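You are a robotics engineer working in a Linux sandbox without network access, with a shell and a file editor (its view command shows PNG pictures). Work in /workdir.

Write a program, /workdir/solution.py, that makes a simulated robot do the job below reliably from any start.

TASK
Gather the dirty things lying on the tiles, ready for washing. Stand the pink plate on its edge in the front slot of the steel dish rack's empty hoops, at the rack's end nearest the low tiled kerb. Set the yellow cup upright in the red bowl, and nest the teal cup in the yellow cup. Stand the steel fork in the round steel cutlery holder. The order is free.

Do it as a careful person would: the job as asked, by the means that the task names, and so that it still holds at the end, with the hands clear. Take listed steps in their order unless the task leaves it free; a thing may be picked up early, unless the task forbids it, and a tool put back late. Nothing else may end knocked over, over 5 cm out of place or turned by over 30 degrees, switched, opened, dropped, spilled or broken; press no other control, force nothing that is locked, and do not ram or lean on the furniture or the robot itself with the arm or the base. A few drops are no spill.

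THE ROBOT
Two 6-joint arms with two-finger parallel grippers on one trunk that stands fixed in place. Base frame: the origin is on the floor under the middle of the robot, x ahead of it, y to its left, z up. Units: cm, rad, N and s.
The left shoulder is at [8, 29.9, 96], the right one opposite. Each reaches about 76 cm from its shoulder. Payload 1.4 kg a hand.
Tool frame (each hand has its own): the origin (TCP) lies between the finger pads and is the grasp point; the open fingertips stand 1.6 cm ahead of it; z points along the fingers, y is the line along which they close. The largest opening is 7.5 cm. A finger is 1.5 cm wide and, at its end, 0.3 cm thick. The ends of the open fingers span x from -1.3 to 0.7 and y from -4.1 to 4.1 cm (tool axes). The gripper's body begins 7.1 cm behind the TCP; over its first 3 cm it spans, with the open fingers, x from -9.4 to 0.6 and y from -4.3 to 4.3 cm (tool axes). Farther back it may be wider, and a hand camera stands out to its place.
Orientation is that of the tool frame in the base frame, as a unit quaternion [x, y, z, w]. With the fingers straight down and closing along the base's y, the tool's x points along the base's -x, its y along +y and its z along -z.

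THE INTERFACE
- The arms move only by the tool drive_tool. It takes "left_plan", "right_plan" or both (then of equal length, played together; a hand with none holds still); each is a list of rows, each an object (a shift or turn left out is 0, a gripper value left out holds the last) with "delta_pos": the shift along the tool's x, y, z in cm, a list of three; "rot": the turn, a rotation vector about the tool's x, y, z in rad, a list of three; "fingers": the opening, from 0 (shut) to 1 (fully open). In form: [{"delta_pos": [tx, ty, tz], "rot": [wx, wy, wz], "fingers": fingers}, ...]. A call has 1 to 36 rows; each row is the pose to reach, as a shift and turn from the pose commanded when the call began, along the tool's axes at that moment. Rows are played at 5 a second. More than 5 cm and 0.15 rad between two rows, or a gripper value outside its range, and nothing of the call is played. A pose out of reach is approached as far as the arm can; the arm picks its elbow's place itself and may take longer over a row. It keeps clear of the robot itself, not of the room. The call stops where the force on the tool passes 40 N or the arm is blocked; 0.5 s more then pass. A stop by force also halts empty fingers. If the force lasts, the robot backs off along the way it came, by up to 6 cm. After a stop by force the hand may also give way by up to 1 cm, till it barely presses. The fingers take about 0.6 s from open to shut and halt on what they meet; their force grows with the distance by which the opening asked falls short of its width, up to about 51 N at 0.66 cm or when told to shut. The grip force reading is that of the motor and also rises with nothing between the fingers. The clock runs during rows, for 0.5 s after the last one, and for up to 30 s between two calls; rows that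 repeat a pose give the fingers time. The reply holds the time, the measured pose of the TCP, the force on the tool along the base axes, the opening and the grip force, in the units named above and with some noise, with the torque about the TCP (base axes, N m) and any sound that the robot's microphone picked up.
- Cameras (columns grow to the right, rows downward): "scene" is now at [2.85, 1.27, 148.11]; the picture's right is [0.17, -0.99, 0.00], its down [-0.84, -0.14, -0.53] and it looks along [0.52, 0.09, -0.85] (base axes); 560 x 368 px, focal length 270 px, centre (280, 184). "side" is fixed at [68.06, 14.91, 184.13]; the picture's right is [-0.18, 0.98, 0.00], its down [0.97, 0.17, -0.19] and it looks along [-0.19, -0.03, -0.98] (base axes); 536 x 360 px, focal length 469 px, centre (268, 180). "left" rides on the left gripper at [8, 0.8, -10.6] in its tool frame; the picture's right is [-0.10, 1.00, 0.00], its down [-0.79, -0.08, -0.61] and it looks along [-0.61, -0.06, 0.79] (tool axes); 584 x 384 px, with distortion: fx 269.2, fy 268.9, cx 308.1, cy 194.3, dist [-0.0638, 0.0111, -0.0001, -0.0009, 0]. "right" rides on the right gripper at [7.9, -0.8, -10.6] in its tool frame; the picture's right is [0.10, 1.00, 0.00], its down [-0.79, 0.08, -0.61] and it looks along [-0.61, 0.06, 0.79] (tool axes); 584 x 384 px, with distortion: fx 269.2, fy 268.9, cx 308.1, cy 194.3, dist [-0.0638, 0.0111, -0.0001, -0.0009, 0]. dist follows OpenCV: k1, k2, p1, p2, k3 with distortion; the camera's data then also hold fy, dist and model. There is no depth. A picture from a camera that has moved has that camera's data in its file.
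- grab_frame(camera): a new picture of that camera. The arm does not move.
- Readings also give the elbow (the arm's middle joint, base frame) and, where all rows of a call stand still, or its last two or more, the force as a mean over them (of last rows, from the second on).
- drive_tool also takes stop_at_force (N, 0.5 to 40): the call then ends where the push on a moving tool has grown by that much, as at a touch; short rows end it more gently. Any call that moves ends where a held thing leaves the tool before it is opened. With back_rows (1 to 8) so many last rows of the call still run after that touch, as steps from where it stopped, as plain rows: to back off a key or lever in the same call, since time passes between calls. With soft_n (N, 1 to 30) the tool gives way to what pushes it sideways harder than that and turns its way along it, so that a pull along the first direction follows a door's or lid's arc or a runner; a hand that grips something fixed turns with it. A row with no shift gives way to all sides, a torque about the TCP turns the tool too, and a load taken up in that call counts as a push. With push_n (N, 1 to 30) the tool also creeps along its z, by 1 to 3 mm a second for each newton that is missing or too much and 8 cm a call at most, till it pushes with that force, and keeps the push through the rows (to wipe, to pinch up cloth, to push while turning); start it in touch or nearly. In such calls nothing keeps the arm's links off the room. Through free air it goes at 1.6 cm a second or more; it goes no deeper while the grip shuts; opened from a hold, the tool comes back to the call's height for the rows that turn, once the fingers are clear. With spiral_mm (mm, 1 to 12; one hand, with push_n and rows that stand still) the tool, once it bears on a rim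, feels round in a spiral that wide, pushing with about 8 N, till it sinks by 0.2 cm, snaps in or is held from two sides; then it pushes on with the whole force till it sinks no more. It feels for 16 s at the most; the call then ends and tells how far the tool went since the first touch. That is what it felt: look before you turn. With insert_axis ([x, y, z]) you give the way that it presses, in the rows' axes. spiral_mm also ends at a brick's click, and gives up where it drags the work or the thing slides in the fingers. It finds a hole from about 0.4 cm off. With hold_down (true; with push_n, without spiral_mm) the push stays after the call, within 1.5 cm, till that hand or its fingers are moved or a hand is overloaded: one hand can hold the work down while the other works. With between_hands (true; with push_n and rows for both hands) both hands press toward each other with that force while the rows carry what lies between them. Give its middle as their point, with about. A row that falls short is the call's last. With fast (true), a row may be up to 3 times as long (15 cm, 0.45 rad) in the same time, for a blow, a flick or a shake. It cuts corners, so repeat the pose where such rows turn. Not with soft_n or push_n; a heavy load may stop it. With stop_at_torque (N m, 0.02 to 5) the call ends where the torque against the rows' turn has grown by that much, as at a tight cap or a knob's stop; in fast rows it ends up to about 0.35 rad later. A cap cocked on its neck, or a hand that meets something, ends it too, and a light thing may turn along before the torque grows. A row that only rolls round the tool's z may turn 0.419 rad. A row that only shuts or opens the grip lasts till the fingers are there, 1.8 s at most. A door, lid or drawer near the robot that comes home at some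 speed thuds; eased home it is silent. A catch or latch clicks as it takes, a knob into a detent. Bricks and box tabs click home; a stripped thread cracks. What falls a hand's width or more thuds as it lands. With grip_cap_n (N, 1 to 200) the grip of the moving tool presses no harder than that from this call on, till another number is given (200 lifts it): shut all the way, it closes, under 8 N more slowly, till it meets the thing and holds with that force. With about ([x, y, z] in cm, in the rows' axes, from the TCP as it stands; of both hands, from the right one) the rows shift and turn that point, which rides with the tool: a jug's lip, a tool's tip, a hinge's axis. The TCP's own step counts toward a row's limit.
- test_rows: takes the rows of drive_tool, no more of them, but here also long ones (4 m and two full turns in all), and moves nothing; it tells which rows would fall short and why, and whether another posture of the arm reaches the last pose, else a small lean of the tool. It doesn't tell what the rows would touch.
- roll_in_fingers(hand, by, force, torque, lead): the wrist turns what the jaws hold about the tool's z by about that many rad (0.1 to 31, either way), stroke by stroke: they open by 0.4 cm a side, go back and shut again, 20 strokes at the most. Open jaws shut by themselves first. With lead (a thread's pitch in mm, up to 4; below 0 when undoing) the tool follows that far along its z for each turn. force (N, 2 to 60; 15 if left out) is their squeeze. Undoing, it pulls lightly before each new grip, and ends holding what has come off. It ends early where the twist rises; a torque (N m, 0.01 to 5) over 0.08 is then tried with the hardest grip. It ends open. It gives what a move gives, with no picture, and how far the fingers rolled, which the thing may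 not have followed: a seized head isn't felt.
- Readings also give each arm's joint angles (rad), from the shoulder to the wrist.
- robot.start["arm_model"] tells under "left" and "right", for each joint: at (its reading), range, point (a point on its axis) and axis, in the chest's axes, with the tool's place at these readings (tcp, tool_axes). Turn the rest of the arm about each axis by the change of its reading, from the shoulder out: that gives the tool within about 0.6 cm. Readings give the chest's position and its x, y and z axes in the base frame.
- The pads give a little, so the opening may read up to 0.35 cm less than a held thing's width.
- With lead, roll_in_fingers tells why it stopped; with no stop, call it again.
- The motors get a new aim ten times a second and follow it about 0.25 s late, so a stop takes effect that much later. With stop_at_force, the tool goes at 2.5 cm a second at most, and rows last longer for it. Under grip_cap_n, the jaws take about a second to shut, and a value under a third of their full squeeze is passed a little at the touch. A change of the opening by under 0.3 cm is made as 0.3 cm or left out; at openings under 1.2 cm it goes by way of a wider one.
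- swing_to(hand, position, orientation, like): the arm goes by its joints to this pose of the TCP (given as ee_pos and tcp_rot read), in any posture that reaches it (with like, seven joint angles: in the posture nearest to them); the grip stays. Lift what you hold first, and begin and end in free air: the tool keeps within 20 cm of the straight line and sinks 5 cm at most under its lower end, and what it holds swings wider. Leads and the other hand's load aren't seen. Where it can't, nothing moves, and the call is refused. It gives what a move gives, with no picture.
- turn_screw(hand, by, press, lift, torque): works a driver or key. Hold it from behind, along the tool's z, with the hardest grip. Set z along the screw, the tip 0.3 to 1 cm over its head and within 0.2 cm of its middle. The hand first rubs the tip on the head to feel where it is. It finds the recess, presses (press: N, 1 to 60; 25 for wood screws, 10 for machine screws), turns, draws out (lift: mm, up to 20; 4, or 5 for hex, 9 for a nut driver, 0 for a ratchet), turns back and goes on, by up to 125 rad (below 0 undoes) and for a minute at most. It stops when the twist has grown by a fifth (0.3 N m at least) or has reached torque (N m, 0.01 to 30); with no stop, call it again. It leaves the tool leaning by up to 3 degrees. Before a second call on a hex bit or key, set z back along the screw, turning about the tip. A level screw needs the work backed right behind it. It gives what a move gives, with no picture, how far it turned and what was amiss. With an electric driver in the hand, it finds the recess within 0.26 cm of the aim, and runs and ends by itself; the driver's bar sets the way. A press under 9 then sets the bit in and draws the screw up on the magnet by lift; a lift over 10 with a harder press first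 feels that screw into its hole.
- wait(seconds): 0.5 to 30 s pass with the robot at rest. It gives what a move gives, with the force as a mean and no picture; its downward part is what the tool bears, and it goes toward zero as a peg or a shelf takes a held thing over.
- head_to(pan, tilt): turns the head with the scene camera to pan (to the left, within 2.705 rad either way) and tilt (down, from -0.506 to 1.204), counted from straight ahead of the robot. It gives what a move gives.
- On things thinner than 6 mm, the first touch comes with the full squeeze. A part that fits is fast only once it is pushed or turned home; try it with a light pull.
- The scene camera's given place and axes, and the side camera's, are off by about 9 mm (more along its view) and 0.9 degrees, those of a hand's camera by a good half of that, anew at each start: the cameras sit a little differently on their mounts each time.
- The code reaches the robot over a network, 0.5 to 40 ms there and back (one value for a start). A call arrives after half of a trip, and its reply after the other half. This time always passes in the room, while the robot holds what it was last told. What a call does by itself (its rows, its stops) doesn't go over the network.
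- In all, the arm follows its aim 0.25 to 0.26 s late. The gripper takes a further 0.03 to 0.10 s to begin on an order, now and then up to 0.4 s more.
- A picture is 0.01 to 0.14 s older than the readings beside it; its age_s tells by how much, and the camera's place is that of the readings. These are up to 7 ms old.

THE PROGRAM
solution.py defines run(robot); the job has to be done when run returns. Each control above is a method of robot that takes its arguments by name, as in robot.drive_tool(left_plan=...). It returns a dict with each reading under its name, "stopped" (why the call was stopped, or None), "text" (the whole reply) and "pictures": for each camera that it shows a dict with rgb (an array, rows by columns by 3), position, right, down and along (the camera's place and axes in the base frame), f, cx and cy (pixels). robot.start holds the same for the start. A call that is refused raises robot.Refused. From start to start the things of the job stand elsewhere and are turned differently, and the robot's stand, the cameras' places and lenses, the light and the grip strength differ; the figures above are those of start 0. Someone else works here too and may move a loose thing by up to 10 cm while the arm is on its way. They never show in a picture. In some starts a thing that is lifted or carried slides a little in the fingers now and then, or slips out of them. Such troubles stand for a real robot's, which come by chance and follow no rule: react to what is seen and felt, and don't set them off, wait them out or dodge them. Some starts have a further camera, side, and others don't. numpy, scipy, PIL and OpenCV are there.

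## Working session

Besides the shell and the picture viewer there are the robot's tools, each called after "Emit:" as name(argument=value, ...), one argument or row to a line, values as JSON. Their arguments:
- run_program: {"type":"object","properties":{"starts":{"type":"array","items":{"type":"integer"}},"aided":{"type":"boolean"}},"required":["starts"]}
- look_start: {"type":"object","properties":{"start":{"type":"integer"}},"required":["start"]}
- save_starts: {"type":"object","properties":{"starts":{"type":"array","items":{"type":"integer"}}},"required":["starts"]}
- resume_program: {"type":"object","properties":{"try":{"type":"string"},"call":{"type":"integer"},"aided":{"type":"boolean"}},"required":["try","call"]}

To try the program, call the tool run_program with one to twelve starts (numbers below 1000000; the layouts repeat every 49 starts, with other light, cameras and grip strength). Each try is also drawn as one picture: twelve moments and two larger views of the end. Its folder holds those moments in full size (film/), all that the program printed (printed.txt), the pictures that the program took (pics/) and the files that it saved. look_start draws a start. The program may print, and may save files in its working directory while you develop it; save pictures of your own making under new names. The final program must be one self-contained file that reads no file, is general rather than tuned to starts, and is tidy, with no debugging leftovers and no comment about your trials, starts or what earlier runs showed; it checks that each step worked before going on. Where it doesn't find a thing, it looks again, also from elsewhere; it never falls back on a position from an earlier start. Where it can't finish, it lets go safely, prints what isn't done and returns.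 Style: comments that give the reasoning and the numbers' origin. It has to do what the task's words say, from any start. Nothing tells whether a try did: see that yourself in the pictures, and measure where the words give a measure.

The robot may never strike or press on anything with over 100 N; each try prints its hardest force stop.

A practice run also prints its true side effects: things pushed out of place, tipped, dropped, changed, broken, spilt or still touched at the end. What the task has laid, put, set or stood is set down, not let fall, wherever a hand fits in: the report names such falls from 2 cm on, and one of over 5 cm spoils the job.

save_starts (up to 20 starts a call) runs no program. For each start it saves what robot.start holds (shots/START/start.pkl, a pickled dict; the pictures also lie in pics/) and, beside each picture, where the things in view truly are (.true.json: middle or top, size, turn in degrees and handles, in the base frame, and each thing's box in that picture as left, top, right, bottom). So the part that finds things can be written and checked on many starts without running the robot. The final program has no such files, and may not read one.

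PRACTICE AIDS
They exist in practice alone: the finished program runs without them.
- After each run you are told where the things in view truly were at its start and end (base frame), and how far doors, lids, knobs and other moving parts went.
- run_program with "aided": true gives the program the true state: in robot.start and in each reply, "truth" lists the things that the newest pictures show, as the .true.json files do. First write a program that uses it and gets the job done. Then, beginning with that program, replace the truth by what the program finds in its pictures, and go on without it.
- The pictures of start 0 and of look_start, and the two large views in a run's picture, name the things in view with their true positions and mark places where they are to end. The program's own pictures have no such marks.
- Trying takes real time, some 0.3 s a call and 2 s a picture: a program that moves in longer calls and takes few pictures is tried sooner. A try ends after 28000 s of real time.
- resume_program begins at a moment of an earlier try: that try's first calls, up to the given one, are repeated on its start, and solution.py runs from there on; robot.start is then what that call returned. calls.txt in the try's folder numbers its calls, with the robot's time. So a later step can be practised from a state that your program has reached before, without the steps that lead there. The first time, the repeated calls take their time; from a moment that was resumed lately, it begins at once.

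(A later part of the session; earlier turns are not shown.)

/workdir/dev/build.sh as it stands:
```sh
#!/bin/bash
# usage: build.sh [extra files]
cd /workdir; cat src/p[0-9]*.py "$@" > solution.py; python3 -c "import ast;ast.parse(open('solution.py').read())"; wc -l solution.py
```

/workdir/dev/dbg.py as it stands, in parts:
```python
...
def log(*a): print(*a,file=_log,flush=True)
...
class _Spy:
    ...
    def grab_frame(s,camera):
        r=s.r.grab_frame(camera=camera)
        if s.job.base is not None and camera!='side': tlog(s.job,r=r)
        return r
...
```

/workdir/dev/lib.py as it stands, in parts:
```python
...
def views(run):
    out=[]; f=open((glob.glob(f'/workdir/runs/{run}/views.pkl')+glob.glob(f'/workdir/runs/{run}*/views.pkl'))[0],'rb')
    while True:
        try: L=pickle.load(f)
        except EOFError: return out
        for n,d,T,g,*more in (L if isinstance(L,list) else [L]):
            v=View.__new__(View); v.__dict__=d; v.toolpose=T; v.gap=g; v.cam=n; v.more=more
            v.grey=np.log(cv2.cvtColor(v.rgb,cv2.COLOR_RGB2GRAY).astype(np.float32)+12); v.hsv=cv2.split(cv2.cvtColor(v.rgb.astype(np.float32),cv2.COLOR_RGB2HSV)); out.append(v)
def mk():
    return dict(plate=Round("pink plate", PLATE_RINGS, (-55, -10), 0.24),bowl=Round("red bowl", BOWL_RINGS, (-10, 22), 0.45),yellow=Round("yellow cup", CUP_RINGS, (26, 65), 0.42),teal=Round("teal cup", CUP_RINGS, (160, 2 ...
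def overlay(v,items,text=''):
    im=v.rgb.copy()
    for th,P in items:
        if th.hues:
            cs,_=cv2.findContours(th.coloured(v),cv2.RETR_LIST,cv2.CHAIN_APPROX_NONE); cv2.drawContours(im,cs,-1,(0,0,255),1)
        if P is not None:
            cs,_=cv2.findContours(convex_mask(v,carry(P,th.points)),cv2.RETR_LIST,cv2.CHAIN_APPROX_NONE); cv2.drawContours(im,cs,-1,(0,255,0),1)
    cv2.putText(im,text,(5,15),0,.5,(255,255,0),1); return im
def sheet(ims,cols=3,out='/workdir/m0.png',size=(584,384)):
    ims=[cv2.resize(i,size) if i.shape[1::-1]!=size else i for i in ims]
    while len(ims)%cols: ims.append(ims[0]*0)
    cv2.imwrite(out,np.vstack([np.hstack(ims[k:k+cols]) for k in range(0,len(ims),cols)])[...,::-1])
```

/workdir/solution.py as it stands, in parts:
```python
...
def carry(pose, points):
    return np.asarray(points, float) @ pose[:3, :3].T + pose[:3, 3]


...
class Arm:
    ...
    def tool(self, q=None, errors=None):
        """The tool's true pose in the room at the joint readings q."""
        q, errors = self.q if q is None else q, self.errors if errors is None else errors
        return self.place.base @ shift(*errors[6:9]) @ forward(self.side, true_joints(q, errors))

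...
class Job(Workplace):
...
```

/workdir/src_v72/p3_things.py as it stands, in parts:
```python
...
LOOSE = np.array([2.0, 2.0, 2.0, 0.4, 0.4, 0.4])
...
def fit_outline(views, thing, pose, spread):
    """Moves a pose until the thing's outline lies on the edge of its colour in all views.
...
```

Emit:
run_program(
  starts=[267266,119903,887688,144174,676693,734609,343915,911528,365232,161277,916630,748840],
)

```text
start 267266: the program ran to its end; ended at 237 s after 129 calls; force stops 0; side effects: none; picture: runs/075_start267266/film.png
truly, at the start (base frame, cm): pink plate middle [55.8, 20.2, 76.7], turned 96.0 degrees; left front plate slot top [81.7, 18.0, 84.5], turned -84.0 degrees; yellow cup middle [58.7, 2.2, 79.0], turned -84.0 degrees; dirty bowl top [31.2, 6.0, 76.0], turned 7.0 degrees; teal cup middle [46.1, -0.4, 79.0], turned 20.0 degrees; dirty cup top [58.7, 2.2, 75.6], turned -84.0 degrees; fork middle [36.3, -21.5, 76.1], turned -44.0 degrees; spoon holder top [54.0, -10.4, 75.4], turned -84.0 degrees; big wash pot middle [52.8, -48.3, 81.3], turned -97.0 degrees; steel wok turner middle [61.2, -43.6, 85.1], turned -151.0 degrees; steel spoon holder middle [54.0, -10.4, 80.8], turned -84.0 degrees; red bowl middle [31.2, 6.0, 78.2], turned 7.0 degrees; blue scouring sponge middle [69.3, -14.7, 75.9]
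truly, at the end (base frame, cm): pink plate middle [82.2, 17.5, 95.1], turned -90.0 degrees; left front plate slot top [81.7, 18.0, 84.5], turned -84.0 degrees; yellow cup middle [31.2, 5.7, 80.0], turned 146.0 degrees; dirty bowl top [31.2, 6.0, 76.0], turned 7.0 degrees; teal cup middle [31.2, 5.7, 84.9], turned 10.0 degrees; dirty cup top [31.2, 5.7, 76.6], turned 146.0 degrees; fork middle [55.7, -9.6, 83.3], turned -152.0 degrees; spoon holder top [54.1, -10.4, 75.4], turned -84.0 degrees; steel spoon holder middle [54.1, -10.4, 80.8], turned -84.0 degrees; red bowl middle [31.2, 6.0, 78.2], turned 7.0 degrees; big wash pot middle [52.8, -48.3, 81.3], turned -97.0 degrees; steel wok turner middle [61.2, -43.6, 85.1], turned -151.0 degrees
All four things are in their places.

start 119903: the program ran to its end; ended at 296 s after 159 calls; force stops 0; side effects: none; picture: runs/075_start119903/film.png
truly, at the start (base frame, cm): pink plate middle [45.9, 31.4, 76.7], turned -47.0 degrees; left front plate slot top [72.2, 46.6, 84.5], turned -47.0 degrees; yellow cup middle [63.2, 20.2, 79.0], turned -47.0 degrees; dirty bowl top [27.0, 19.3, 76.0], turned -37.0 degrees; teal cup middle [53.2, 13.5, 79.0], turned -90.0 degrees; dirty cup top [63.2, 20.2, 75.6], turned -47.0 degrees; fork middle [55.3, -11.5, 76.1], turned 115.0 degrees; spoon holder top [69.0, 5.0, 75.4], turned -97.0 degrees; red bowl middle [27.0, 19.3, 78.2], turned -37.0 degrees
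truly, at the end (base frame, cm): pink plate middle [72.8, 46.5, 95.0], turned -60.0 degrees; left front plate slot top [72.2, 46.6, 84.5], turned -47.0 degrees; yellow cup middle [27.5, 19.2, 80.0], turned -118.0 degrees; dirty bowl top [27.0, 19.3, 76.0], turned -37.0 degrees; teal cup middle [27.5, 19.2, 84.5], turned 140.0 degrees; dirty cup top [27.5, 19.2, 76.6], turned -118.0 degrees; fork middle [70.8, 4.3, 83.3], turned 164.0 degrees; spoon holder top [69.1, 5.0, 75.4], turned -98.0 degrees; red bowl middle [27.0, 19.3, 78.2], turned -37.0 degrees
All four things are in their places.

start 887688: the program ran to its end; ended at 183 s after 108 calls; force stops 0; side effects: none; picture: runs/075_start887688/film.png
truly, at the start (base frame, cm): pink plate middle [53.2, 0.9, 76.7], turned 104.0 degrees; left front plate slot top [78.6, -5.4, 84.5], turned -88.0 degrees; yellow cup middle [54.7, -19.7, 79.0], turned -88.0 degrees; dirty bowl top [28.6, -7.2, 76.0], turned -95.0 degrees; teal cup middle [39.3, -22.3, 79.0], turned 7.0 degrees; dirty cup top [54.7, -19.7, 75.6], turned -88.0 degrees; fork middle [28.8, -36.6, 76.1], turned 110.0 degrees; spoon holder top [49.2, -32.0, 75.4], turned -88.0 degrees; steel spoon holder middle [49.2, -32.0, 80.8], turned -88.0 degrees; red bowl middle [28.6, -7.2, 78.2], turned -95.0 degrees; blue scouring sponge middle [64.1, -37.3, 75.9]
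truly, at the end (base frame, cm): pink plate middle [79.9, -5.6, 94.6], turned -54.0 degrees; left front plate slot top [78.6, -5.4, 84.5], turned -88.0 degrees; yellow cup middle [28.7, -7.1, 80.0], turned -126.0 degrees; dirty bowl top [28.6, -7.2, 76.0], turned -95.0 degrees; teal cup middle [28.7, -7.1, 84.5], turned 54.0 degrees; dirty cup top [28.7, -7.1, 76.6], turned -126.0 degrees; fork middle [50.8, -33.1, 83.3], turned 145.0 degrees; spoon holder top [49.3, -32.0, 75.4], turned -87.0 degrees; big wash pot middle [45.5, -69.8, 81.3], turned -101.0 degrees
truly, parts that move: blue tap lever turns from 0 (shut) to 90 (open) degrees: 0 at the start, 0 to 0 on the way, 0 at the end
All four things are in their places.

start 144174: the program ran to its end; ended at 207 s after 117 calls; force stops 0; side effects: none; picture: runs/075_start144174/film.png
truly, at the start (base frame, cm): pink plate middle [51.0, 40.8, 76.7], turned -100.0 degrees; left front plate slot top [78.7, 35.5, 84.5], turned -86.0 degrees; yellow cup middle [55.1, 20.6, 79.0], turned -86.0 degrees; dirty bowl top [28.4, 34.3, 76.0], turned 7.0 degrees; teal cup middle [33.8, 15.1, 79.0], turned 102.0 degrees; dirty cup top [55.1, 20.6, 75.6], turned -86.0 degrees; fork middle [24.5, 13.0, 76.1], turned 83.0 degrees; spoon holder top [49.9, 8.2, 75.4], turned -86.0 degrees; big wash pot middle [47.3, -29.7, 81.3], turned -99.0 degrees; red bowl middle [28.4, 34.3, 78.2], turned 7.0 degrees; steel wok turner middle [55.8, -25.3, 85.1], turned -154.0 degrees; steel spoon holder middle [49.9, 8.2, 80.8], turned -86.0 degrees
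truly, at the end (base frame, cm): pink plate middle [79.9, 35.4, 94.4], turned 104.0 degrees; left front plate slot top [78.7, 35.5, 84.5], turned -86.0 degrees; yellow cup middle [29.1, 34.4, 80.0], turned -159.0 degrees; dirty bowl top [28.4, 34.3, 76.0], turned 7.0 degrees; teal cup middle [29.1, 34.4, 84.5], turned -159.0 degrees; dirty cup top [29.1, 34.4, 76.6], turned -159.0 degrees; fork middle [50.8, 6.5, 83.3], turned 119.0 degrees; spoon holder top [50.0, 8.2, 75.4], turned -86.0 degrees; big wash pot middle [47.3, -29.7, 81.3], turned -99.0 degrees; steel wok turner middle [55.8, -25.3, 85.1], turned -154.0 degrees; red bowl middle [28.4, 34.3, 78.2], turned 7.0 degrees
All four things are in their places.

start 676693: the program ran to its end; ended at 269 s after 135 calls; force stops 0; side effects: none; picture: runs/075_start676693/film.png
truly, at the start (base frame, cm): pink plate middle [46.5, 23.5, 76.7], turned -85.0 degrees; left front plate slot top [76.5, 19.4, 84.5], turned -85.0 degrees; yellow cup middle [50.1, 5.5, 79.0], turned 1.0 degrees; dirty bowl top [26.9, 18.8, 76.0], turned -85.0 degrees; teal cup middle [39.3, 2.7, 79.0], turned 68.0 degrees; dirty cup top [50.1, 5.5, 75.6], turned 1.0 degrees; fork middle [28.1, -10.9, 76.1], turned 103.0 degrees; spoon holder top [48.3, -9.7, 75.4], turned 17.0 degrees; big wash pot middle [46.4, -46.4, 81.3], turned -98.0 degrees; red bowl middle [26.9, 18.8, 78.2], turned -85.0 degrees; steel wok turner middle [54.9, -41.8, 85.1], turned -152.0 degrees; steel spoon holder middle [48.3, -9.7, 80.8], turned 17.0 degrees; blue scouring sponge middle [63.5, -13.0, 75.9]
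truly, at the end (base frame, cm): pink plate middle [77.8, 19.4, 94.4], turned 120.0 degrees; left front plate slot top [76.5, 19.4, 84.5], turned -85.0 degrees; yellow cup middle [27.2, 19.2, 80.0], turned -45.0 degrees; dirty bowl top [26.9, 18.8, 76.0], turned -85.0 degrees; teal cup middle [27.2, 19.2, 84.9], turned 50.0 degrees; dirty cup top [27.2, 19.2, 76.6], turned -45.0 degrees; fork middle [49.0, -8.0, 83.3], turned -119.0 degrees; spoon holder top [48.3, -9.7, 75.4], turned 17.0 degrees; big wash pot middle [46.4, -46.4, 81.3], turned -98.0 degrees; red bowl middle [26.9, 18.8, 78.2], turned -85.0 degrees; steel wok turner middle [54.9, -41.8, 85.1], turned -152.0 degrees
fork: the right arm was stopped: stopped in row 5 (right hand): the held thing left the tool; the commanded pose is now the measured one
All four things are in their places.

start 734609: the program ran to its end; ended at 231 s after 125 calls; force stops 0; side effects: none; picture: runs/075_start734609/film.png
truly, at the start (base frame, cm): pink plate middle [49.1, 15.3, 76.7], turned -1.0 degrees; left front plate slot top [75.4, 11.5, 84.5], turned -86.0 degrees; yellow cup middle [49.0, -10.8, 79.0], turned -73.0 degrees; dirty bowl top [24.5, 21.1, 76.0], turned 96.0 degrees; teal cup middle [38.6, -5.5, 79.0], turned 5.0 degrees; dirty cup top [49.0, -10.8, 75.6], turned -73.0 degrees; fork middle [24.9, -14.4, 76.1], turned 134.0 degrees; spoon holder top [47.0, -23.2, 75.4], turned 1.0 degrees; steel spoon holder middle [47.0, -23.2, 80.8], turned 1.0 degrees; red bowl middle [24.5, 21.1, 78.2], turned 96.0 degrees; steel wok turner middle [53.0, -49.5, 85.1], turned -153.0 degrees; big wash pot middle [44.5, -53.9, 81.3], turned -99.0 degrees; blue scouring sponge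 middle [62.0, -20.8, 75.9]; small white bowl middle [77.3, -14.0, 92.6], turned 15.0 degrees; mint green pan middle [76.0, -13.5, 88.8], turned 157.0 degrees
truly, at the end (base frame, cm): pink plate middle [76.7, 11.4, 94.5], turned 118.0 degrees; left front plate slot top [75.4, 11.5, 84.5], turned -86.0 degrees; yellow cup middle [24.2, 22.0, 80.0], turned 38.0 degrees; dirty bowl top [24.5, 21.1, 76.0], turned 96.0 degrees; teal cup middle [24.2, 22.0, 85.0], turned -26.0 degrees; dirty cup top [24.2, 22.0, 76.6], turned 38.0 degrees; fork middle [48.5, -22.0, 83.3], turned -137.0 degrees; spoon holder top [47.1, -23.2, 75.4], turned 1.0 degrees; red bowl middle [24.5, 21.1, 78.2], turned 96.0 degrees; big wash pot middle [44.5, -53.9, 81.3], turned -99.0 degrees; steel wok turner middle [53.0, -49.5, 85.1], turned -153.0 degrees
All four things are in their places.

start 343915: the program ran to its end; ended at 268 s after 157 calls; force stops 0; side effects: none; picture: runs/075_start343915/film.png
truly, at the start (base frame, cm): pink plate middle [51.7, 30.9, 76.7], turned -77.0 degrees; left front plate slot top [82.4, 25.2, 84.5], turned -85.0 degrees; yellow cup middle [59.0, 9.9, 79.0], turned -85.0 degrees; dirty bowl top [30.9, 27.8, 76.0], turned 93.0 degrees; teal cup middle [47.8, 8.1, 79.0], turned -74.0 degrees; dirty cup top [59.0, 9.9, 75.6], turned -85.0 degrees; fork middle [32.4, 4.1, 76.1], turned -26.0 degrees; spoon holder top [54.2, -7.7, 75.4], turned -39.0 degrees; big wash pot middle [51.9, -40.4, 81.3], turned -98.0 degrees; steel wok turner middle [60.4, -35.9, 85.1], turned -153.0 degrees; steel spoon holder middle [54.2, -7.7, 80.8], turned -39.0 degrees; red bowl middle [30.9, 27.8, 78.2], turned 93.0 degrees
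truly, at the end (base frame, cm): pink plate middle [83.6, 25.1, 94.4], turned 73.0 degrees; left front plate slot top [82.4, 25.2, 84.5], turned -85.0 degrees; yellow cup middle [32.6, 28.9, 80.0], turned 33.0 degrees; dirty bowl top [31.4, 28.5, 76.0], turned 89.0 degrees; teal cup middle [32.6, 28.8, 85.0], turned -35.0 degrees; dirty cup top [32.6, 28.9, 76.6], turned 33.0 degrees; fork middle [55.8, -6.7, 83.4], turned -156.0 degrees; spoon holder top [54.2, -7.7, 75.4], turned -39.0 degrees; red bowl middle [31.4, 28.5, 78.2], turned 89.0 degrees; big wash pot middle [51.9, -40.4, 81.3], turned -98.0 degrees; white soap tub middle [54.1, -69.7, 107.6], turned 23.0 degrees
All four things are in their places.

start 911528: the program ran to its end; ended at 192 s after 106 calls; force stops 0; side effects: none; picture: runs/075_start911528/film.png
truly, at the start (base frame, cm): pink plate middle [50.9, 25.9, 76.7], turned 17.0 degrees; left front plate slot top [78.3, 22.4, 84.5], turned -84.0 degrees; yellow cup middle [55.2, 6.7, 79.0], turned -84.0 degrees; dirty bowl top [28.0, 17.1, 76.0], turned -166.0 degrees; teal cup middle [38.6, 0.6, 79.0], turned -67.0 degrees; dirty cup top [55.2, 6.7, 75.6], turned -84.0 degrees; fork middle [30.6, -13.3, 76.1], turned -147.0 degrees; spoon holder top [52.4, -11.3, 75.4], turned 90.0 degrees; big wash pot middle [49.1, -43.8, 81.3], turned -97.0 degrees; steel wok turner middle [57.5, -39.1, 85.1], turned -152.0 degrees; steel spoon holder middle [52.4, -11.3, 80.8], turned 90.0 degrees; red bowl middle [28.0, 17.1, 78.2], turned -166.0 degrees; blue scouring sponge middle [65.7, -10.3, 75.9]
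truly, at the end (base frame, cm): pink plate middle [79.5, 22.3, 94.4], turned -105.0 degrees; left front plate slot top [78.3, 22.4, 84.5], turned -84.0 degrees; yellow cup middle [28.6, 17.7, 80.0], turned -112.0 degrees; dirty bowl top [28.0, 17.1, 76.0], turned -166.0 degrees; teal cup middle [28.6, 17.7, 84.9], turned -28.0 degrees; dirty cup top [28.6, 17.7, 76.6], turned -112.0 degrees; fork middle [54.2, -11.8, 83.3], turned 167.0 degrees; spoon holder top [52.4, -11.3, 75.4], turned 90.0 degrees; big wash pot middle [49.1, -43.8, 81.3], turned -97.0 degrees; red bowl middle [28.0, 17.1, 78.2], turned -166.0 degrees; white soap tub middle [51.8, -73.1, 107.6], turned 24.0 degrees
truly, parts that move: blue tap lever turns from 0 (shut) to 90 (open) degrees: 0 at the start, 0 to 0 on the way, 0 at the end
All four things are in their places.

start 365232: the program ran to its end; ended at 224 s after 133 calls; force stops 0; side effects: none; picture: runs/075_start365232/film.png
truly, at the start (base frame, cm): pink plate middle [51.3, 23.0, 76.7], turned -168.0 degrees; left front plate slot top [77.0, 16.6, 84.5], turned -88.0 degrees; yellow cup middle [52.9, 2.6, 79.0], turned -88.0 degrees; dirty bowl top [27.3, 18.8, 76.0], turned -88.0 degrees; teal cup middle [35.3, 3.7, 79.0], turned -90.0 degrees; dirty cup top [52.9, 2.6, 75.6], turned -88.0 degrees; fork middle [27.8, -5.8, 76.1], turned -97.0 degrees; spoon holder top [48.2, -13.7, 75.4], turned -98.0 degrees; big wash pot middle [43.2, -47.4, 81.3], turned -101.0 degrees; steel wok turner middle [51.9, -43.3, 85.1], turned -156.0 degrees; steel spoon holder middle [48.2, -13.7, 80.8], turned -98.0 degrees; blue scouring sponge middle [62.1, -15.1, 75.9]; red bowl middle [27.3, 18.8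, 78.2], turned -88.0 degrees
truly, at the end (base frame, cm): pink plate middle [78.2, 16.5, 94.4], turned 84.0 degrees; left front plate slot top [77.0, 16.6, 84.5], turned -88.0 degrees; yellow cup middle [27.2, 19.1, 80.0], turned -117.0 degrees; dirty bowl top [27.3, 18.7, 76.0], turned -88.0 degrees; teal cup middle [27.2, 19.1, 84.5], turned -40.0 degrees; dirty cup top [27.2, 19.1, 76.6], turned -117.0 degrees; fork middle [49.9, -14.4, 83.3], turned 159.0 degrees; spoon holder top [48.2, -13.7, 75.4], turned -98.0 degrees; big wash pot middle [43.2, -47.4, 81.3], turned -101.0 degrees; steel wok turner middle [51.9, -43.3, 85.1], turned -156.0 degrees; white soap tub middle [43.9, -76.8, 107.6], turned 20.0 degrees; red bowl middle [27.3, 18.7, 78.2], turned -88.0 degrees
All four things are in their places.

start 161277: the program ran to its end; ended at 229 s after 127 calls; force stops 0; side effects: none; picture: runs/075_start161277/film.png
truly, at the start (base frame, cm): pink plate middle [45.1, 35.9, 76.7], turned 60.0 degrees; left front plate slot top [66.2, 52.6, 84.5], turned -38.0 degrees; yellow cup middle [58.4, 20.4, 79.0], turned 152.0 degrees; dirty bowl top [30.7, 16.3, 76.0], turned 41.0 degrees; teal cup middle [51.6, 12.4, 79.0], turned -39.0 degrees; dirty cup top [58.4, 20.4, 75.6], turned 152.0 degrees; fork middle [51.5, -1.7, 76.1], turned 166.0 degrees; spoon holder top [67.7, 13.9, 75.4], turned -30.0 degrees; red bowl middle [30.7, 16.3, 78.2], turned 41.0 degrees
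truly, at the end (base frame, cm): pink plate middle [67.1, 53.5, 94.6], turned -23.0 degrees; left front plate slot top [66.2, 52.6, 84.5], turned -38.0 degrees; yellow cup middle [31.1, 15.8, 80.0], turned 56.0 degrees; dirty bowl top [30.7, 16.3, 76.0], turned 41.0 degrees; teal cup middle [31.1, 15.8, 84.5], turned -47.0 degrees; dirty cup top [31.1, 15.8, 76.6], turned 56.0 degrees; fork middle [69.5, 13.9, 83.3], turned 172.0 degrees; spoon holder top [67.7, 14.0, 75.4], turned -29.0 degrees
All four things are in their places.

start 916630: the program ran to its end; ended at 279 s after 149 calls; force stops 0; side effects: none; picture: runs/075_start916630/film.png
truly, at the start (base frame, cm): pink plate middle [49.2, 11.8, 76.7], turned 7.0 degrees; left front plate slot top [74.7, 6.3, 84.5], turned -91.0 degrees; yellow cup middle [49.9, -6.5, 79.0], turned -91.0 degrees; dirty bowl top [26.2, 16.8, 76.0], turned -100.0 degrees; teal cup middle [36.3, -7.3, 79.0], turned -57.0 degrees; dirty cup top [49.9, -6.5, 75.6], turned -91.0 degrees; fork middle [26.5, -26.5, 76.1], turned -12.0 degrees; spoon holder top [44.6, -23.6, 75.4], turned 178.0 degrees; red bowl middle [26.2, 16.8, 78.2], turned -100.0 degrees; steel spoon holder middle [44.6, -23.6, 80.8], turned 178.0 degrees
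truly, at the end (base frame, cm): pink plate middle [75.9, 6.0, 94.5], turned 111.0 degrees; left front plate slot top [74.7, 6.3, 84.5], turned -91.0 degrees; yellow cup middle [26.4, 17.6, 80.0], turned -40.0 degrees; dirty bowl top [26.2, 16.8, 76.0], turned -100.0 degrees; teal cup middle [26.4, 17.6, 84.5], turned -40.0 degrees; dirty cup top [26.4, 17.6, 76.6], turned -40.0 degrees; fork middle [45.8, -22.1, 83.3], turned -121.0 degrees; spoon holder top [44.6, -23.5, 75.4], turned 178.0 degrees; red bowl middle [26.2, 16.8, 78.2], turned -100.0 degrees; steel spoon holder middle [44.6, -23.5, 80.8], turned 178.0 degrees; steel wok turner middle [46.5, -52.2, 85.1], turned -159.0 degrees; big wash pot middle [37.6, -55.8, 81.3], turned -104.0 degrees; blue scouring sponge middle [58.2, -24.6, 75.9]
pink plate: the pink plate is not where it was
pink plate: the fingers get no firm bite on the plate
All four things are in their places.

start 748840: the program ran to its end; ended at 250 s after 126 calls; force stops 0; side effects: none; picture: runs/075_start748840/film.png
truly, at the start (base frame, cm): pink plate middle [48.0, 26.9, 76.7], turned -85.0 degrees; left front plate slot top [78.1, 22.9, 84.5], turned -85.0 degrees; yellow cup middle [54.8, 7.4, 79.0], turned -85.0 degrees; dirty bowl top [28.4, 22.0, 76.0], turned -85.0 degrees; teal cup middle [41.8, 7.9, 79.0], turned -69.0 degrees; dirty cup top [54.8, 7.4, 75.6], turned -85.0 degrees; fork middle [27.9, -4.3, 76.1], turned 138.0 degrees; spoon holder top [50.3, -6.6, 75.4], turned -23.0 degrees; big wash pot middle [48.2, -43.0, 81.3], turned -98.0 degrees; steel wok turner middle [56.7, -38.4, 85.1], turned -152.0 degrees; steel spoon holder middle [50.3, -6.6, 80.8], turned -23.0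 degrees; blue scouring sponge middle [65.1, -9.6, 75.9]; red bowl middle [28.4, 22.0, 78.2], turned -85.0 degrees
truly, at the end (base frame, cm): pink plate middle [79.3, 22.9, 94.4], turned 120.0 degrees; left front plate slot top [78.1, 22.9, 84.5], turned -85.0 degrees; yellow cup middle [28.7, 23.7, 80.0], turned 21.0 degrees; dirty bowl top [28.4, 22.0, 76.0], turned -85.0 degrees; teal cup middle [28.7, 23.7, 84.5], turned -30.0 degrees; dirty cup top [28.7, 23.7, 76.6], turned 21.0 degrees; fork middle [52.0, -7.4, 83.3], turned 164.0 degrees; spoon holder top [50.4, -6.7, 75.4], turned -23.0 degrees; red bowl middle [28.4, 22.0, 78.2], turned -85.0 degrees; big wash pot middle [48.2, -43.0, 81.3], turned -98.0 degrees; white soap tub middle [50.8, -72.3, 107.6], turned 23.0 degrees
All four things are in their places.
```

```bash
cd /workdir && cp -r src src_v75 && cp solution.py solution_v75.py && cat > dev/e_cups.py <<'E'


def _tl(job,tag):
    r=job.robot.grab_frame(camera='scene'); out=[]
    for t in r.get('truth',[]):
        if t['name'] in('red bowl','yellow cup','teal cup') and 'centre' in t: out.append(f"{t['name']} {carry(job.base,t['centre'])} {t.get('tilt')}")
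    if len(out)<3:
        a=[a for a in job.arms if abs(a.tool()[1,3]+5)<35]
        if a:
            r=job.robot.grab_frame(camera=a[0].name); out=[f"{t['name']} {carry(job.base,t['centre'])} {t.get('tilt')}" for t in r.get('truth',[]) if t['name'] in('red bowl','yellow cup','teal cup') and 'centre' in t]
    log('  @',tag,'; '.join(sorted(out)))
def _around(cls,name):
    f=getattr(cls,name)
    def g(self,*a,**k):
        j=getattr(self,'place',self)
        if name=='lower': _tl(j,'before lower')
        r=f(self,*a,**k); _tl(j,'after '+name); return r
    setattr(cls,name,g)
_around(Arm,'lower'); _around(Job,'let_go'); _around(Arm,'back_out')
class _Stop(Exception): pass
def _rp(self): raise _Stop
Job.rack_plate=_rp
_r2=run
def run(robot):
    try: _r2(robot)
    except _Stop: pass
E
dev/build.sh dev/dbg.py dev/e_cups.py
```

```text
2226 solution.py
```

Emit:
run_program(
  starts=[748840,343915,3861],
  aided=true,
)

```text
start 748840: the program ran to its end; ended at 108 s after 68 calls; force stops 0; side effects: none; picture: runs/076_start748840/film.png
truly, at the start (base frame, cm): pink plate middle [48.0, 26.9, 76.7], turned -85.0 degrees; left front plate slot top [78.1, 22.9, 84.5], turned -85.0 degrees; yellow cup middle [54.8, 7.4, 79.0], turned -85.0 degrees; dirty bowl top [28.4, 22.0, 76.0], turned -85.0 degrees; teal cup middle [41.8, 7.9, 79.0], turned -69.0 degrees; dirty cup top [54.8, 7.4, 75.6], turned -85.0 degrees; fork middle [27.9, -4.3, 76.1], turned 138.0 degrees; spoon holder top [50.3, -6.6, 75.4], turned -23.0 degrees; big wash pot middle [48.2, -43.0, 81.3], turned -98.0 degrees; steel wok turner middle [56.7, -38.4, 85.1], turned -152.0 degrees; steel spoon holder middle [50.3, -6.6, 80.8], turned -23.0 degrees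; blue scouring sponge middle [65.1, -9.6, 75.9]; red bowl middle [28.4, 22.0, 78.2], turned -85.0 degrees
truly, at the end (base frame, cm): pink plate middle [48.0, 26.9, 76.7], turned -85.0 degrees; left front plate slot top [78.1, 22.9, 84.5], turned -85.0 degrees; yellow cup middle [28.8, 22.4, 80.0], turned 175.0 degrees; dirty bowl top [28.4, 22.0, 76.0], turned -85.0 degrees; teal cup middle [28.8, 22.4, 85.0], turned -94.0 degrees; dirty cup top [28.8, 22.4, 76.6], turned 175.0 degrees; fork middle [27.9, -4.3, 76.1], turned 138.0 degrees; spoon holder top [50.3, -6.6, 75.4], turned -23.0 degrees; steel wok turner middle [56.7, -38.4, 85.1], turned -152.0 degrees; big wash pot middle [48.2, -43.0, 81.3], turned -98.0 degrees; steel spoon holder middle [50.3, -6.6, 80.8], turned -23.0 degrees; blue scouring sponge middle [65.1, -9.6, 75.9]; red bowl middle [28.4, 22.0, 78.2], turned -85.0 degrees; white soap tub middle [50.8, -72.3, 107.6], turned 23.0 degrees
teal cup: the teal cup is not where it was

start 343915: the program ran to its end; ended at 90 s after 60 calls; force stops 0; side effects: none; picture: runs/076_start343915/film.png
truly, at the start (base frame, cm): pink plate middle [51.7, 30.9, 76.7], turned -77.0 degrees; left front plate slot top [82.4, 25.2, 84.5], turned -85.0 degrees; yellow cup middle [59.0, 9.9, 79.0], turned -85.0 degrees; dirty bowl top [30.9, 27.8, 76.0], turned 93.0 degrees; teal cup middle [47.8, 8.1, 79.0], turned -74.0 degrees; dirty cup top [59.0, 9.9, 75.6], turned -85.0 degrees; fork middle [32.4, 4.1, 76.1], turned -26.0 degrees; spoon holder top [54.2, -7.7, 75.4], turned -39.0 degrees; big wash pot middle [51.9, -40.4, 81.3], turned -98.0 degrees; steel wok turner middle [60.4, -35.9, 85.1], turned -153.0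 degrees; steel spoon holder middle [54.2, -7.7, 80.8], turned -39.0 degrees; red bowl middle [30.9, 27.8, 78.2], turned 93.0 degrees
truly, at the end (base frame, cm): pink plate middle [51.7, 30.9, 76.7], turned -77.0 degrees; left front plate slot top [82.4, 25.2, 84.5], turned -85.0 degrees; yellow cup middle [31.8, 28.8, 80.0], turned 7.0 degrees; dirty bowl top [30.9, 27.8, 76.0], turned 93.0 degrees; teal cup middle [31.8, 28.8, 84.5], turned 7.0 degrees; dirty cup top [31.8, 28.8, 76.6], turned 7.0 degrees; fork middle [32.4, 4.1, 76.1], turned -26.0 degrees; spoon holder top [54.2, -7.7, 75.4], turned -39.0 degrees; big wash pot middle [51.9, -40.4, 81.3], turned -98.0 degrees; steel wok turner middle [60.4, -35.9, 85.1], turned -153.0 degrees; steel spoon holder middle [54.2, -7.7, 80.8], turned -39.0 degrees; red bowl middle [30.9, 27.8, 78.2], turned 93.0 degrees

start 3861: the program ran to its end; ended at 125 s after 78 calls; force stops 0; side effects: none; picture: runs/076_start3861/film.png
truly, at the start (base frame, cm): pink plate middle [50.8, 6.3, 76.7], turned -97.0 degrees; left front plate slot top [76.1, -1.2, 84.5], turned -97.0 degrees; yellow cup middle [46.8, -13.5, 79.0], turned -99.0 degrees; dirty bowl top [28.6, 16.3, 76.0], turned 145.0 degrees; teal cup middle [36.1, -8.4, 79.0], turned -107.0 degrees; dirty cup top [46.8, -13.5, 75.6], turned -99.0 degrees; fork middle [20.5, -18.4, 76.1], turned 79.0 degrees; spoon holder top [42.3, -26.3, 75.4], turned -8.0 degrees; red bowl middle [28.6, 16.3, 78.2], turned 145.0 degrees; steel spoon holder middle [42.3, -26.3, 80.8], turned -8.0 degrees; blue scouring sponge middle [56.6, -30.2, 75.9]
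truly, at the end (base frame, cm): pink plate middle [50.8, 6.3, 76.7], turned -97.0 degrees; left front plate slot top [76.1, -1.2, 84.5], turned -97.0 degrees; yellow cup middle [28.8, 16.9, 80.0], turned -21.0 degrees; dirty bowl top [28.6, 16.3, 76.0], turned 145.0 degrees; teal cup middle [28.8, 16.9, 84.8], turned -42.0 degrees; dirty cup top [28.8, 16.9, 76.6], turned -21.0 degrees; fork middle [20.5, -18.4, 76.1], turned 79.0 degrees; spoon holder top [42.3, -26.3, 75.4], turned -8.0 degrees; steel wok turner middle [42.3, -56.6, 85.1], turned -164.0 degrees; big wash pot middle [33.0, -59.3, 81.3], turned -110.0 degrees; steel spoon holder middle [42.3, -26.3, 80.8], turned -8.0 degrees; red bowl middle [28.6, 16.3, 78.2], turned 145.0 degrees; white soap tub middle [29.3, -88.5, 107.6], turned 11.0 degrees
```

```bash
cd /workdir && for s in 748840 343915; do echo == $s; awk '/>look_in_hand/{p=1} />survey/{p=0} p' runs/076_start$s/log.txt | grep -v TRUE | cut -c1-170 | sed 's/  */ /g'; done; dev/build.sh
```

```text
== 748840
>look_in_hand left
 look 5 left sd 0.18
 held [ 2.38 -3.13 6.7 ] [-0.36 -0.03 -0.93] [-0.8 -0.5 0.33]
>refit red bowl
 -> [-49.59 3.94 75.26] 1
 t=35.9 left 7 rows at [-46.62 5.01 84.86] err [-0.21 -0. 0.1 ] 0.6 deg F [ 0.7 -0.4 1.2] gap 0.45 23.8 slack 0.74 
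 t=36.7 left 1 rows at [-46.75 5.08 84.41] err [-0.34 0.06 -0.35] 0.5 deg F [-4.1 -0.9 0.5] gap 0.45 24.1 slack 0.74 
 t=37.4 left 1 rows at [-46.36 4.98 84.73] err [ 0.04 -0.04 -0.03] 0.2 deg F [-0.2 -0.3 -0.5] gap 0.45 23.8 slack 0.75 
 @ before lower red bowl [-49.66 1.68 78.2 ] 0; teal cup [-37.53 -13.52 79. ] 0; yellow cup [-49.66 1.68 81.4 ] 2
 t=38.6 left 3 rows at [-45.95 4.89 83.59] err [ 0.46 -0.12 0.43] 0.5 deg F [-0.8 -1.5 1.4] gap 0.45 24.4 slack 0.74 
 t=39.5 left 2 rows at [-45.96 4.9 83.45] err [ 0.44 -0.11 0.29] 1.0 deg F [ 1.7 -0.3 3.4] gap 0.45 24.1 slack 0.72 
 @ after lower red bowl [-49.66 1.68 78.2 ] 0; teal cup [-37.53 -13.52 79. ] 0; yellow cup [-49.27 1.55 80.1 ] 2
>let_go left 
 t=40.7 fingers 2.5 -> 2.45 0.1 [-46.34 5. 83.18] F [-0.6 -0.2 2.6] 
 @ after let_go red bowl [-49.66 1.68 78.2 ] 0; teal cup [-37.53 -13.52 79. ] 0; yellow cup [-49.28 1.45 80. ] 0
>back_out
 t=42.2 left 5 rows at [-47.16 7.43 88.09] err [-0.38 0.25 -0.66] 1.3 deg F [-0.9 -0.4 -1.6] gap 2.45 0.0 slack 0.70 
 t=43.0 left 1 rows at [-46.72 7.3 88.76] err [0.05 0.13 0.01] 0.3 deg F [-0.7 -0.1 -2.3] gap 2.45 0.1 slack 0.69 
 @ after back_out red bowl [-49.66 1.68 78.2 ] 0; teal cup [-37.53 -13.52 79. ] 0; yellow cup [-49.28 1.45 80. ] 0
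>look_in_hand left
 look 11 left sd 0.15
 held [ 2.08 -3.7 7.29] [-0.34 0.02 -0.94] [-0.94 0. 0.34]
>refit yellow cup
 -> [-49.51 3.75 77.1 ] 95
 t=96.2 left 4 rows at [-48.59 7.24 93.24] err [-0.47 0.05 -0.25] 0.7 deg F [ 4. -1.5 0.9] gap 0.42 23.6 slack 0.67 
 t=97.0 left 1 rows at [-48.44 7.28 93.26] err [-0.32 0.08 -0.23] 0.5 deg F [-3.2 0.4 -2. ] gap 0.42 23.9 slack 0.68 
 t=97.7 left 1 rows at [-48.26 7.23 93.44] err [-0.14 0.03 -0.05] 0.4 deg F [-2.1 1.1 -2.5] gap 0.42 24.3 slack 0.68 
 @ before lower red bowl [-49.66 1.68 78.2 ] 0; teal cup [-49.73 2.09 89.6 ] 1; yellow cup [-49.28 1.45 80. ] 0
 t=100.1 left 9 rows at [-47.55 7.17 89.65] err [ 0.57 -0.02 0.55] 0.9 deg F [ 0. -0.4 1.6] gap 0.42 24.1 slack 0.72 
 t=101.0 left 2 rows at [-48.03 7.21 89.04] err [ 0.09 0.01 -0.07] 0.3 deg F [ 0.7 -0.5 1.1] gap 0.42 24.1 slack 0.70 
 @ after lower red bowl [-49.66 1.68 78.2 ] 0; teal cup [-49.43 2.07 85.2 ] 1; yellow cup [-49.23 2.05 80.1 ] 2
>let_go left 
 t=102.2 fingers 2.5 -> 2.52 0.0 [-48.04 7.21 88.99] F [ 0.3 -0.3 0.6] 
 @ after let_go red bowl [-49.66 1.68 78.2 ] 0; teal cup [-49.23 2.05 85. ] 1; yellow cup [-49.23 2.05 80. ] 0
>back_out
 t=104.0 left 6 rows at [-50.08 8.17 94.06] err [-0.25 -0.03 -0.57] 1.1 deg F [-0.7 -1.8 -2.8] gap 2.52 0.1 slack 0.61 
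 @ after back_out red bowl [-49.66 1.68 78.2 ] 0; teal cup [-49.23 2.05 85. ] 1; yellow cup [-49.23 2.05 80. ] 0
== 343915
>look_in_hand left
 look 5 left sd 0.21
 held [3.58 3.4 5.83] [-0.52 -0. -0.85] [-0.6 0.71 0.37]
>refit red bowl
 -> [-51.1 6.86 75.18] -19
 t=36.8 left 7 rows at [-48.62 4.83 84.89] err [0.06 0.34 0.37] 0.6 deg F [ 0.2 -0.3 2. ] gap 0.45 25.0 slack 0.71 
 t=37.5 left 1 rows at [-48.88 4.57 84.25] err [-0.2 0.07 -0.26] 0.7 deg F [-1.7 2.6 0.5] gap 0.45 24.5 slack 0.71 
 t=38.2 left 1 rows at [-48.81 4.43 84.31] err [-0.13 -0.06 -0.2 ] 0.5 deg F [-2.4 1.9 -0.2] gap 0.45 25.3 slack 0.72 
 t=38.9 left 1 rows at [-48.78 4.53 84.3 ] err [-0.1 0.04 -0.22] 0.5 deg F [-0.2 -0.7 -1.8] gap 0.45 24.5 slack 0.72 
 @ before lower red bowl [-50.68 6.31 78.2 ] 0; teal cup [-37.6 -6.73 79. ] 0; yellow cup [-50.66 6.51 81.1 ] 1
 t=40.1 left 3 rows at [-48.22 4.48 83.53] err [ 0.46 -0.01 0.63] 1.3 deg F [0.2 0.1 2.8] gap 0.45 24.5 slack 0.69 
 t=41.0 left 2 rows at [-48.39 4.42 83.25] err [ 0.29 -0.07 0.35] 0.8 deg F [0.1 0.2 4.9] gap 0.45 24.9 slack 0.69 
 @ after lower red bowl [-50.68 6.31 78.2 ] 0; teal cup [-37.6 -6.73 79. ] 0; yellow cup [-50.06 6.55 80.1 ] 1
>let_go left 
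 t=42.1 fingers 2.5 -> 2.55 0.0 [-48.56 4.52 82.97] F [ 0.6 -0.6 -0.2] 
 @ after let_go red bowl [-50.68 6.31 78.2 ] 0; teal cup [-37.6 -6.73 79. ] 0; yellow cup [-50.06 6.55 80. ] 0
>back_out
 t=43.7 left 5 rows at [-51.35 2.29 87.21] err [-0.58 -0.04 -0.89] 1.6 deg F [ 0.6 0.4 -2.3] gap 2.55 0.0 slack 0.77 
 t=44.4 left 1 rows at [-50.69 2.24 88.18] err [ 0.08 -0.08 0.09] 0.3 deg F [ 2.6 -1.1 -2.6] gap 2.55 0.1 slack 0.76 
 @ after back_out red bowl [-50.68 6.31 78.2 ] 0; teal cup [-37.6 -6.73 79. ] 0; yellow cup [-50.06 6.55 80. ] 0
>look_in_hand left
 look 9 left sd 0.15
 held [1.77 3.36 6.45] [-0.32 -0.02 -0.95] [-0.01 1. -0.02]
>refit yellow cup
 -> [-50.72 7.32 76.52] 0
 t=79.8 left 3 rows at [-53.42 5.2 92.37] err [-0.15 -0.08 0.32] 0.6 deg F [-2.4 -2.3 0.4] gap 0.48 25.2 slack 0.66 
 t=80.5 left 1 rows at [-53.45 5.28 92. ] err [-0.18 -0.01 -0.05] 0.3 deg F [ 0.8 -0.7 1.1] gap 0.48 24.4 slack 0.66 
 @ before lower red bowl [-50.68 6.31 78.2 ] 0; teal cup [-50.33 6.78 88.8 ] 2; yellow cup [-50.06 6.55 80. ] 0
 t=82.9 left 9 rows at [-52.79 5.59 87.83] err [0.48 0.31 0.16] 1.0 deg F [ 1.4 -1.1 1.9] gap 0.48 25.3 slack 0.69 
 @ after lower red bowl [-50.68 6.31 78.2 ] 0; teal cup [-49.69 7.22 84.7 ] 3; yellow cup [-49.7 7.12 80. ] 1
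>let_go left 
 t=84.0 fingers 2.5 -> 2.49 0.0 [-52.91 5.57 87.67] F [-0.3 -0.2 1.5] 
 @ after let_go red bowl [-50.68 6.31 78.2 ] 0; teal cup [-49.69 7.22 84.5 ] 2; yellow cup [-49.69 7.22 80. ] 0
>back_out
 t=85.6 left 5 rows at [-54.58 6.77 92.79] err [-0.34 -0.16 -0.56] 0.7 deg F [-1.6 -1.2 -3.3] gap 2.49 0.1 slack 0.60 
 @ after back_out red bowl [-50.68 6.31 78.2 ] 0; teal cup [-49.69 7.22 84.5 ] 2; yellow cup [-49.69 7.22 80. ] 0
2106 solution.py
```

```bash
cd /workdir/dev && cat t_nest.py | head -40; cat > t_n2.py <<'E'
from lib import *
M=mk(); ims=[]
for run in('076_start748840','076_start343915','076_start3861'):
    for v in views(run):
        if v.cam!='scene':
            poses,arms=v.more; a=arms[v.cam=='right']
            if a[0]=='teal cup':
                P=v.toolpose@a[1]
                for _ in range(12): P,s=fit_outline([v],M['teal'],P,LOOSE)
                Y,s2=fit_outline([v],M['yellow'],poses['yellow cup'],np.array([1.5,1.5,.4,0,0,.2]))
                ims.append(overlay(v,[(M['teal'],P),(M['yellow'],Y)],f'{s:.2f} {s2:.2f} {Y[:3,3]} was {poses["yellow cup"][:3,3]}'))
sheet(ims,3)
E
OMP_NUM_THREADS=1 python3 t_n2.py; grep -n "def fit_outline" -B48 -A42 ../src/p3_things.py
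```

```text
from t_v import *
TH=allthings(); teal=TH['teal cup']; ims=[]
for run in ('012_start0','012_start12','012_start13','012_start36','012_start34','010_start1'):
    V=views(run)
    for k,v in enumerate(V):
        P=v.more[0]
        if v.cam=='scene' and P['teal cup'] is not None and P['teal cup'][2,3]>79:
            g=shift(*P['red bowl'][:2,3],80.5)
            a=fit_outline([v],teal,g,SLIDING/2); b=best_fit([v],teal,[shift(*s,75) for s in colour_spots([v],teal)],SLIDING)
            print(run,k,'goal',a[0][:3,3],round(a[1],2),'tiles',b[0][:3,3],round(b[1],2))
            im=overlay(v,[(teal,a[0])]); c=v.project(carry(g,teal.middle)); ims.append(cv2.resize(cv2.getRectSubPix(im,(100,100),tuple(map(float,c))),(300,300),interpolation=cv2.INTER_NEAREST))
sheet(ims[:10],5,size=(300,300))
32-    mask = np.zeros(view.grey.shape, np.uint8)
33-    pixels = view.project(points)
34-    pixels = pixels[pixels[:, 0] != -999]
35-    if len(pixels) > 2:
36-        cv2.fillConvexPoly(mask, cv2.convexHull(np.round(pixels).astype(np.int32)), 1)
37-    return mask
38-
39-
40-def hand_mask(view, tool, gap):
41-    """The pixels of a hand picture that the fingers and their slide take up."""
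42-    finger = np.vstack([FINGER_OUTLINE, (0.5, 0, -7), (-9, 0, -7)]) + (0, gap / 2, 0)
43-    slide = np.array(list(itertools.product((-9.4, 0.7), (-5, 5), (-6.9, -9))))
44-    parts = [convex_mask(view, carry(tool, part)) for part in (finger, finger * (1, -1, 1), slide)]
45-    return cv2.dilate(np.max(parts, 0), np.ones((5, 5))) > 0
46-
47-
48-# How far a pose may be off (shift and turn): on a level surface, or free in the air.
49-SLIDING = np.array([3.0, 3.0, 0, 0, 0, 0.5])
50-LOOSE = np.array([2.0, 2.0, 2.0, 0.4, 0.4, 0.4])
51-
52-
53-def outline(view, thing, pose, count=90):
54-    """Evenly spaced points on a thing's outline, in its frame, and 1 cm outward there in pixels."""
55-    pixels = view.project(carry(pose, thing.points))
56-    ahead = np.flatnonzero(pixels[:, 0] != -999)
57-    if len(ahead) < 12:
58-        return None
59-    corners = thing.points[ahead[cv2.convexHull(pixels[ahead].astype(np.float32), returnPoints=False)[:, 0]]]
60-    corners = np.vstack([corners, corners[:1]])
61-    run = np.r_[0, np.cumsum(np.linalg.norm(np.diff(corners, axis=0), axis=1))]
62-    points = np.column_stack([np.interp(np.arange(count) * run[-1] / count, run, c) for c in corners.T])
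63-    pixels = view.project(carry(pose, points))
64-    way = np.roll(pixels, -1, 0) - np.roll(pixels, 1, 0) + 1e-9
65-    scale = view.focal[0] / np.maximum(carry(inverse(view.pose) @ pose, points)[:, 2], 1)
66-    return points, way[:, ::-1] * (1, -1) * (scale / np.linalg.norm(way, axis=1))[:, None]
67-
68-
69-def colour_edges(colour, pixels, outward, reach):
70-    """How far (cm) outside each pixel the colour ends, NaN if not within reach; and where it goes on."""
71-    steps = np.linspace(-reach, reach, 41)
72-    across = lookup(colour, pixels + steps[:, None, None] * outward) - 0.5
73-    falling = (across[:-1] > 0) & (across[1:] <= 0)
74-    last, each = 39 - falling[::-1].argmax(0), np.arange(len(pixels))
75-    inner, outer = across[last, each], across[last + 1, each]
76-    drop = np.where(falling.any(0), inner - outer, np.nan)
77-    return steps[last] + inner / drop * reach / 20, across[-1] > 0
78-
79-
80:def fit_outline(views, thing, pose, spread):
81-    """Moves a pose until the thing's outline lies on the edge of its colour in all views.
82-
83-    Stretches that are hidden, or that touch something of the same colour, drop out.
84-    Returns the pose and the share of the outline that fits, summed over the views.
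85-    """
86-    colours = [cv2.GaussianBlur(thing.coloured(view).astype(np.float32), (0, 0), 0.7) for view in views]
87-    x = np.zeros(6)
88-
89-    def seen(view, points, x):
90-        return view.project(carry(nudge(pose, thing.middle, x * spread), points))
91-
92-    for reach in (3.0, 3.0, 2.0, 2.0, 1.2, 1.2, 0.7, 0.7, 0.7):
93-        information, pull, share = np.eye(6), -x, 0.0
94-        for view, colour in zip(views, colours):
95-            found = outline(view, thing, nudge(pose, thing.middle, x * spread))
96-            if found is None:
97-                continue
98-            points, outward = found
99-            scale = np.linalg.norm(outward, axis=1)
100-            miss, beyond = colour_edges(colour, seen(view, points, x), outward, reach)
101-            share += np.mean(np.abs(miss) < 0.12 + 1 / scale) - 0.5 * beyond.mean()
102-            # An edge inside the outline may be that of something in front, so it counts for less.
103-            weight = np.nan_to_num(1 / (1 + (miss / (np.where(miss < 0, 0.25, 0.5) * reach)) ** 2) ** 2)
104-            slope = jacobian(lambda x: (seen(view, points, x) * outward).sum(1) / scale ** 2, x)
105-            weighted = slope.T * weight / 0.3 ** 2
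106-            information, pull = information + weighted @ slope, pull + weighted @ np.nan_to_num(miss)
107-        x = x + np.linalg.solve(information, pull)
108-    return nudge(pose, thing.middle, x * spread), share
109-
110-
111-def on_counter(point):
112-    """The stretch of counter in front of the rack, where the job's things can be."""
113-    return COUNTER_EDGE - 3 < point[0] < -9 and -52 < point[1] < 36
114-
115-
116-def colour_spots(views, thing, height=None):
117-    """Places over the tiles where a patch of the thing's colour shows, the largest first."""
118-    patches = []
119-    for view in views:
120-        _, _, stats, middles = cv2.connectedComponentsWithStats(thing.coloured(view))
121-        for area, middle in zip(stats[1:, cv2.CC_STAT_AREA], middles[1:]):
122-            spot = view.on_level(middle, TILES + (height or 0.6 * thing.height))[0]
```

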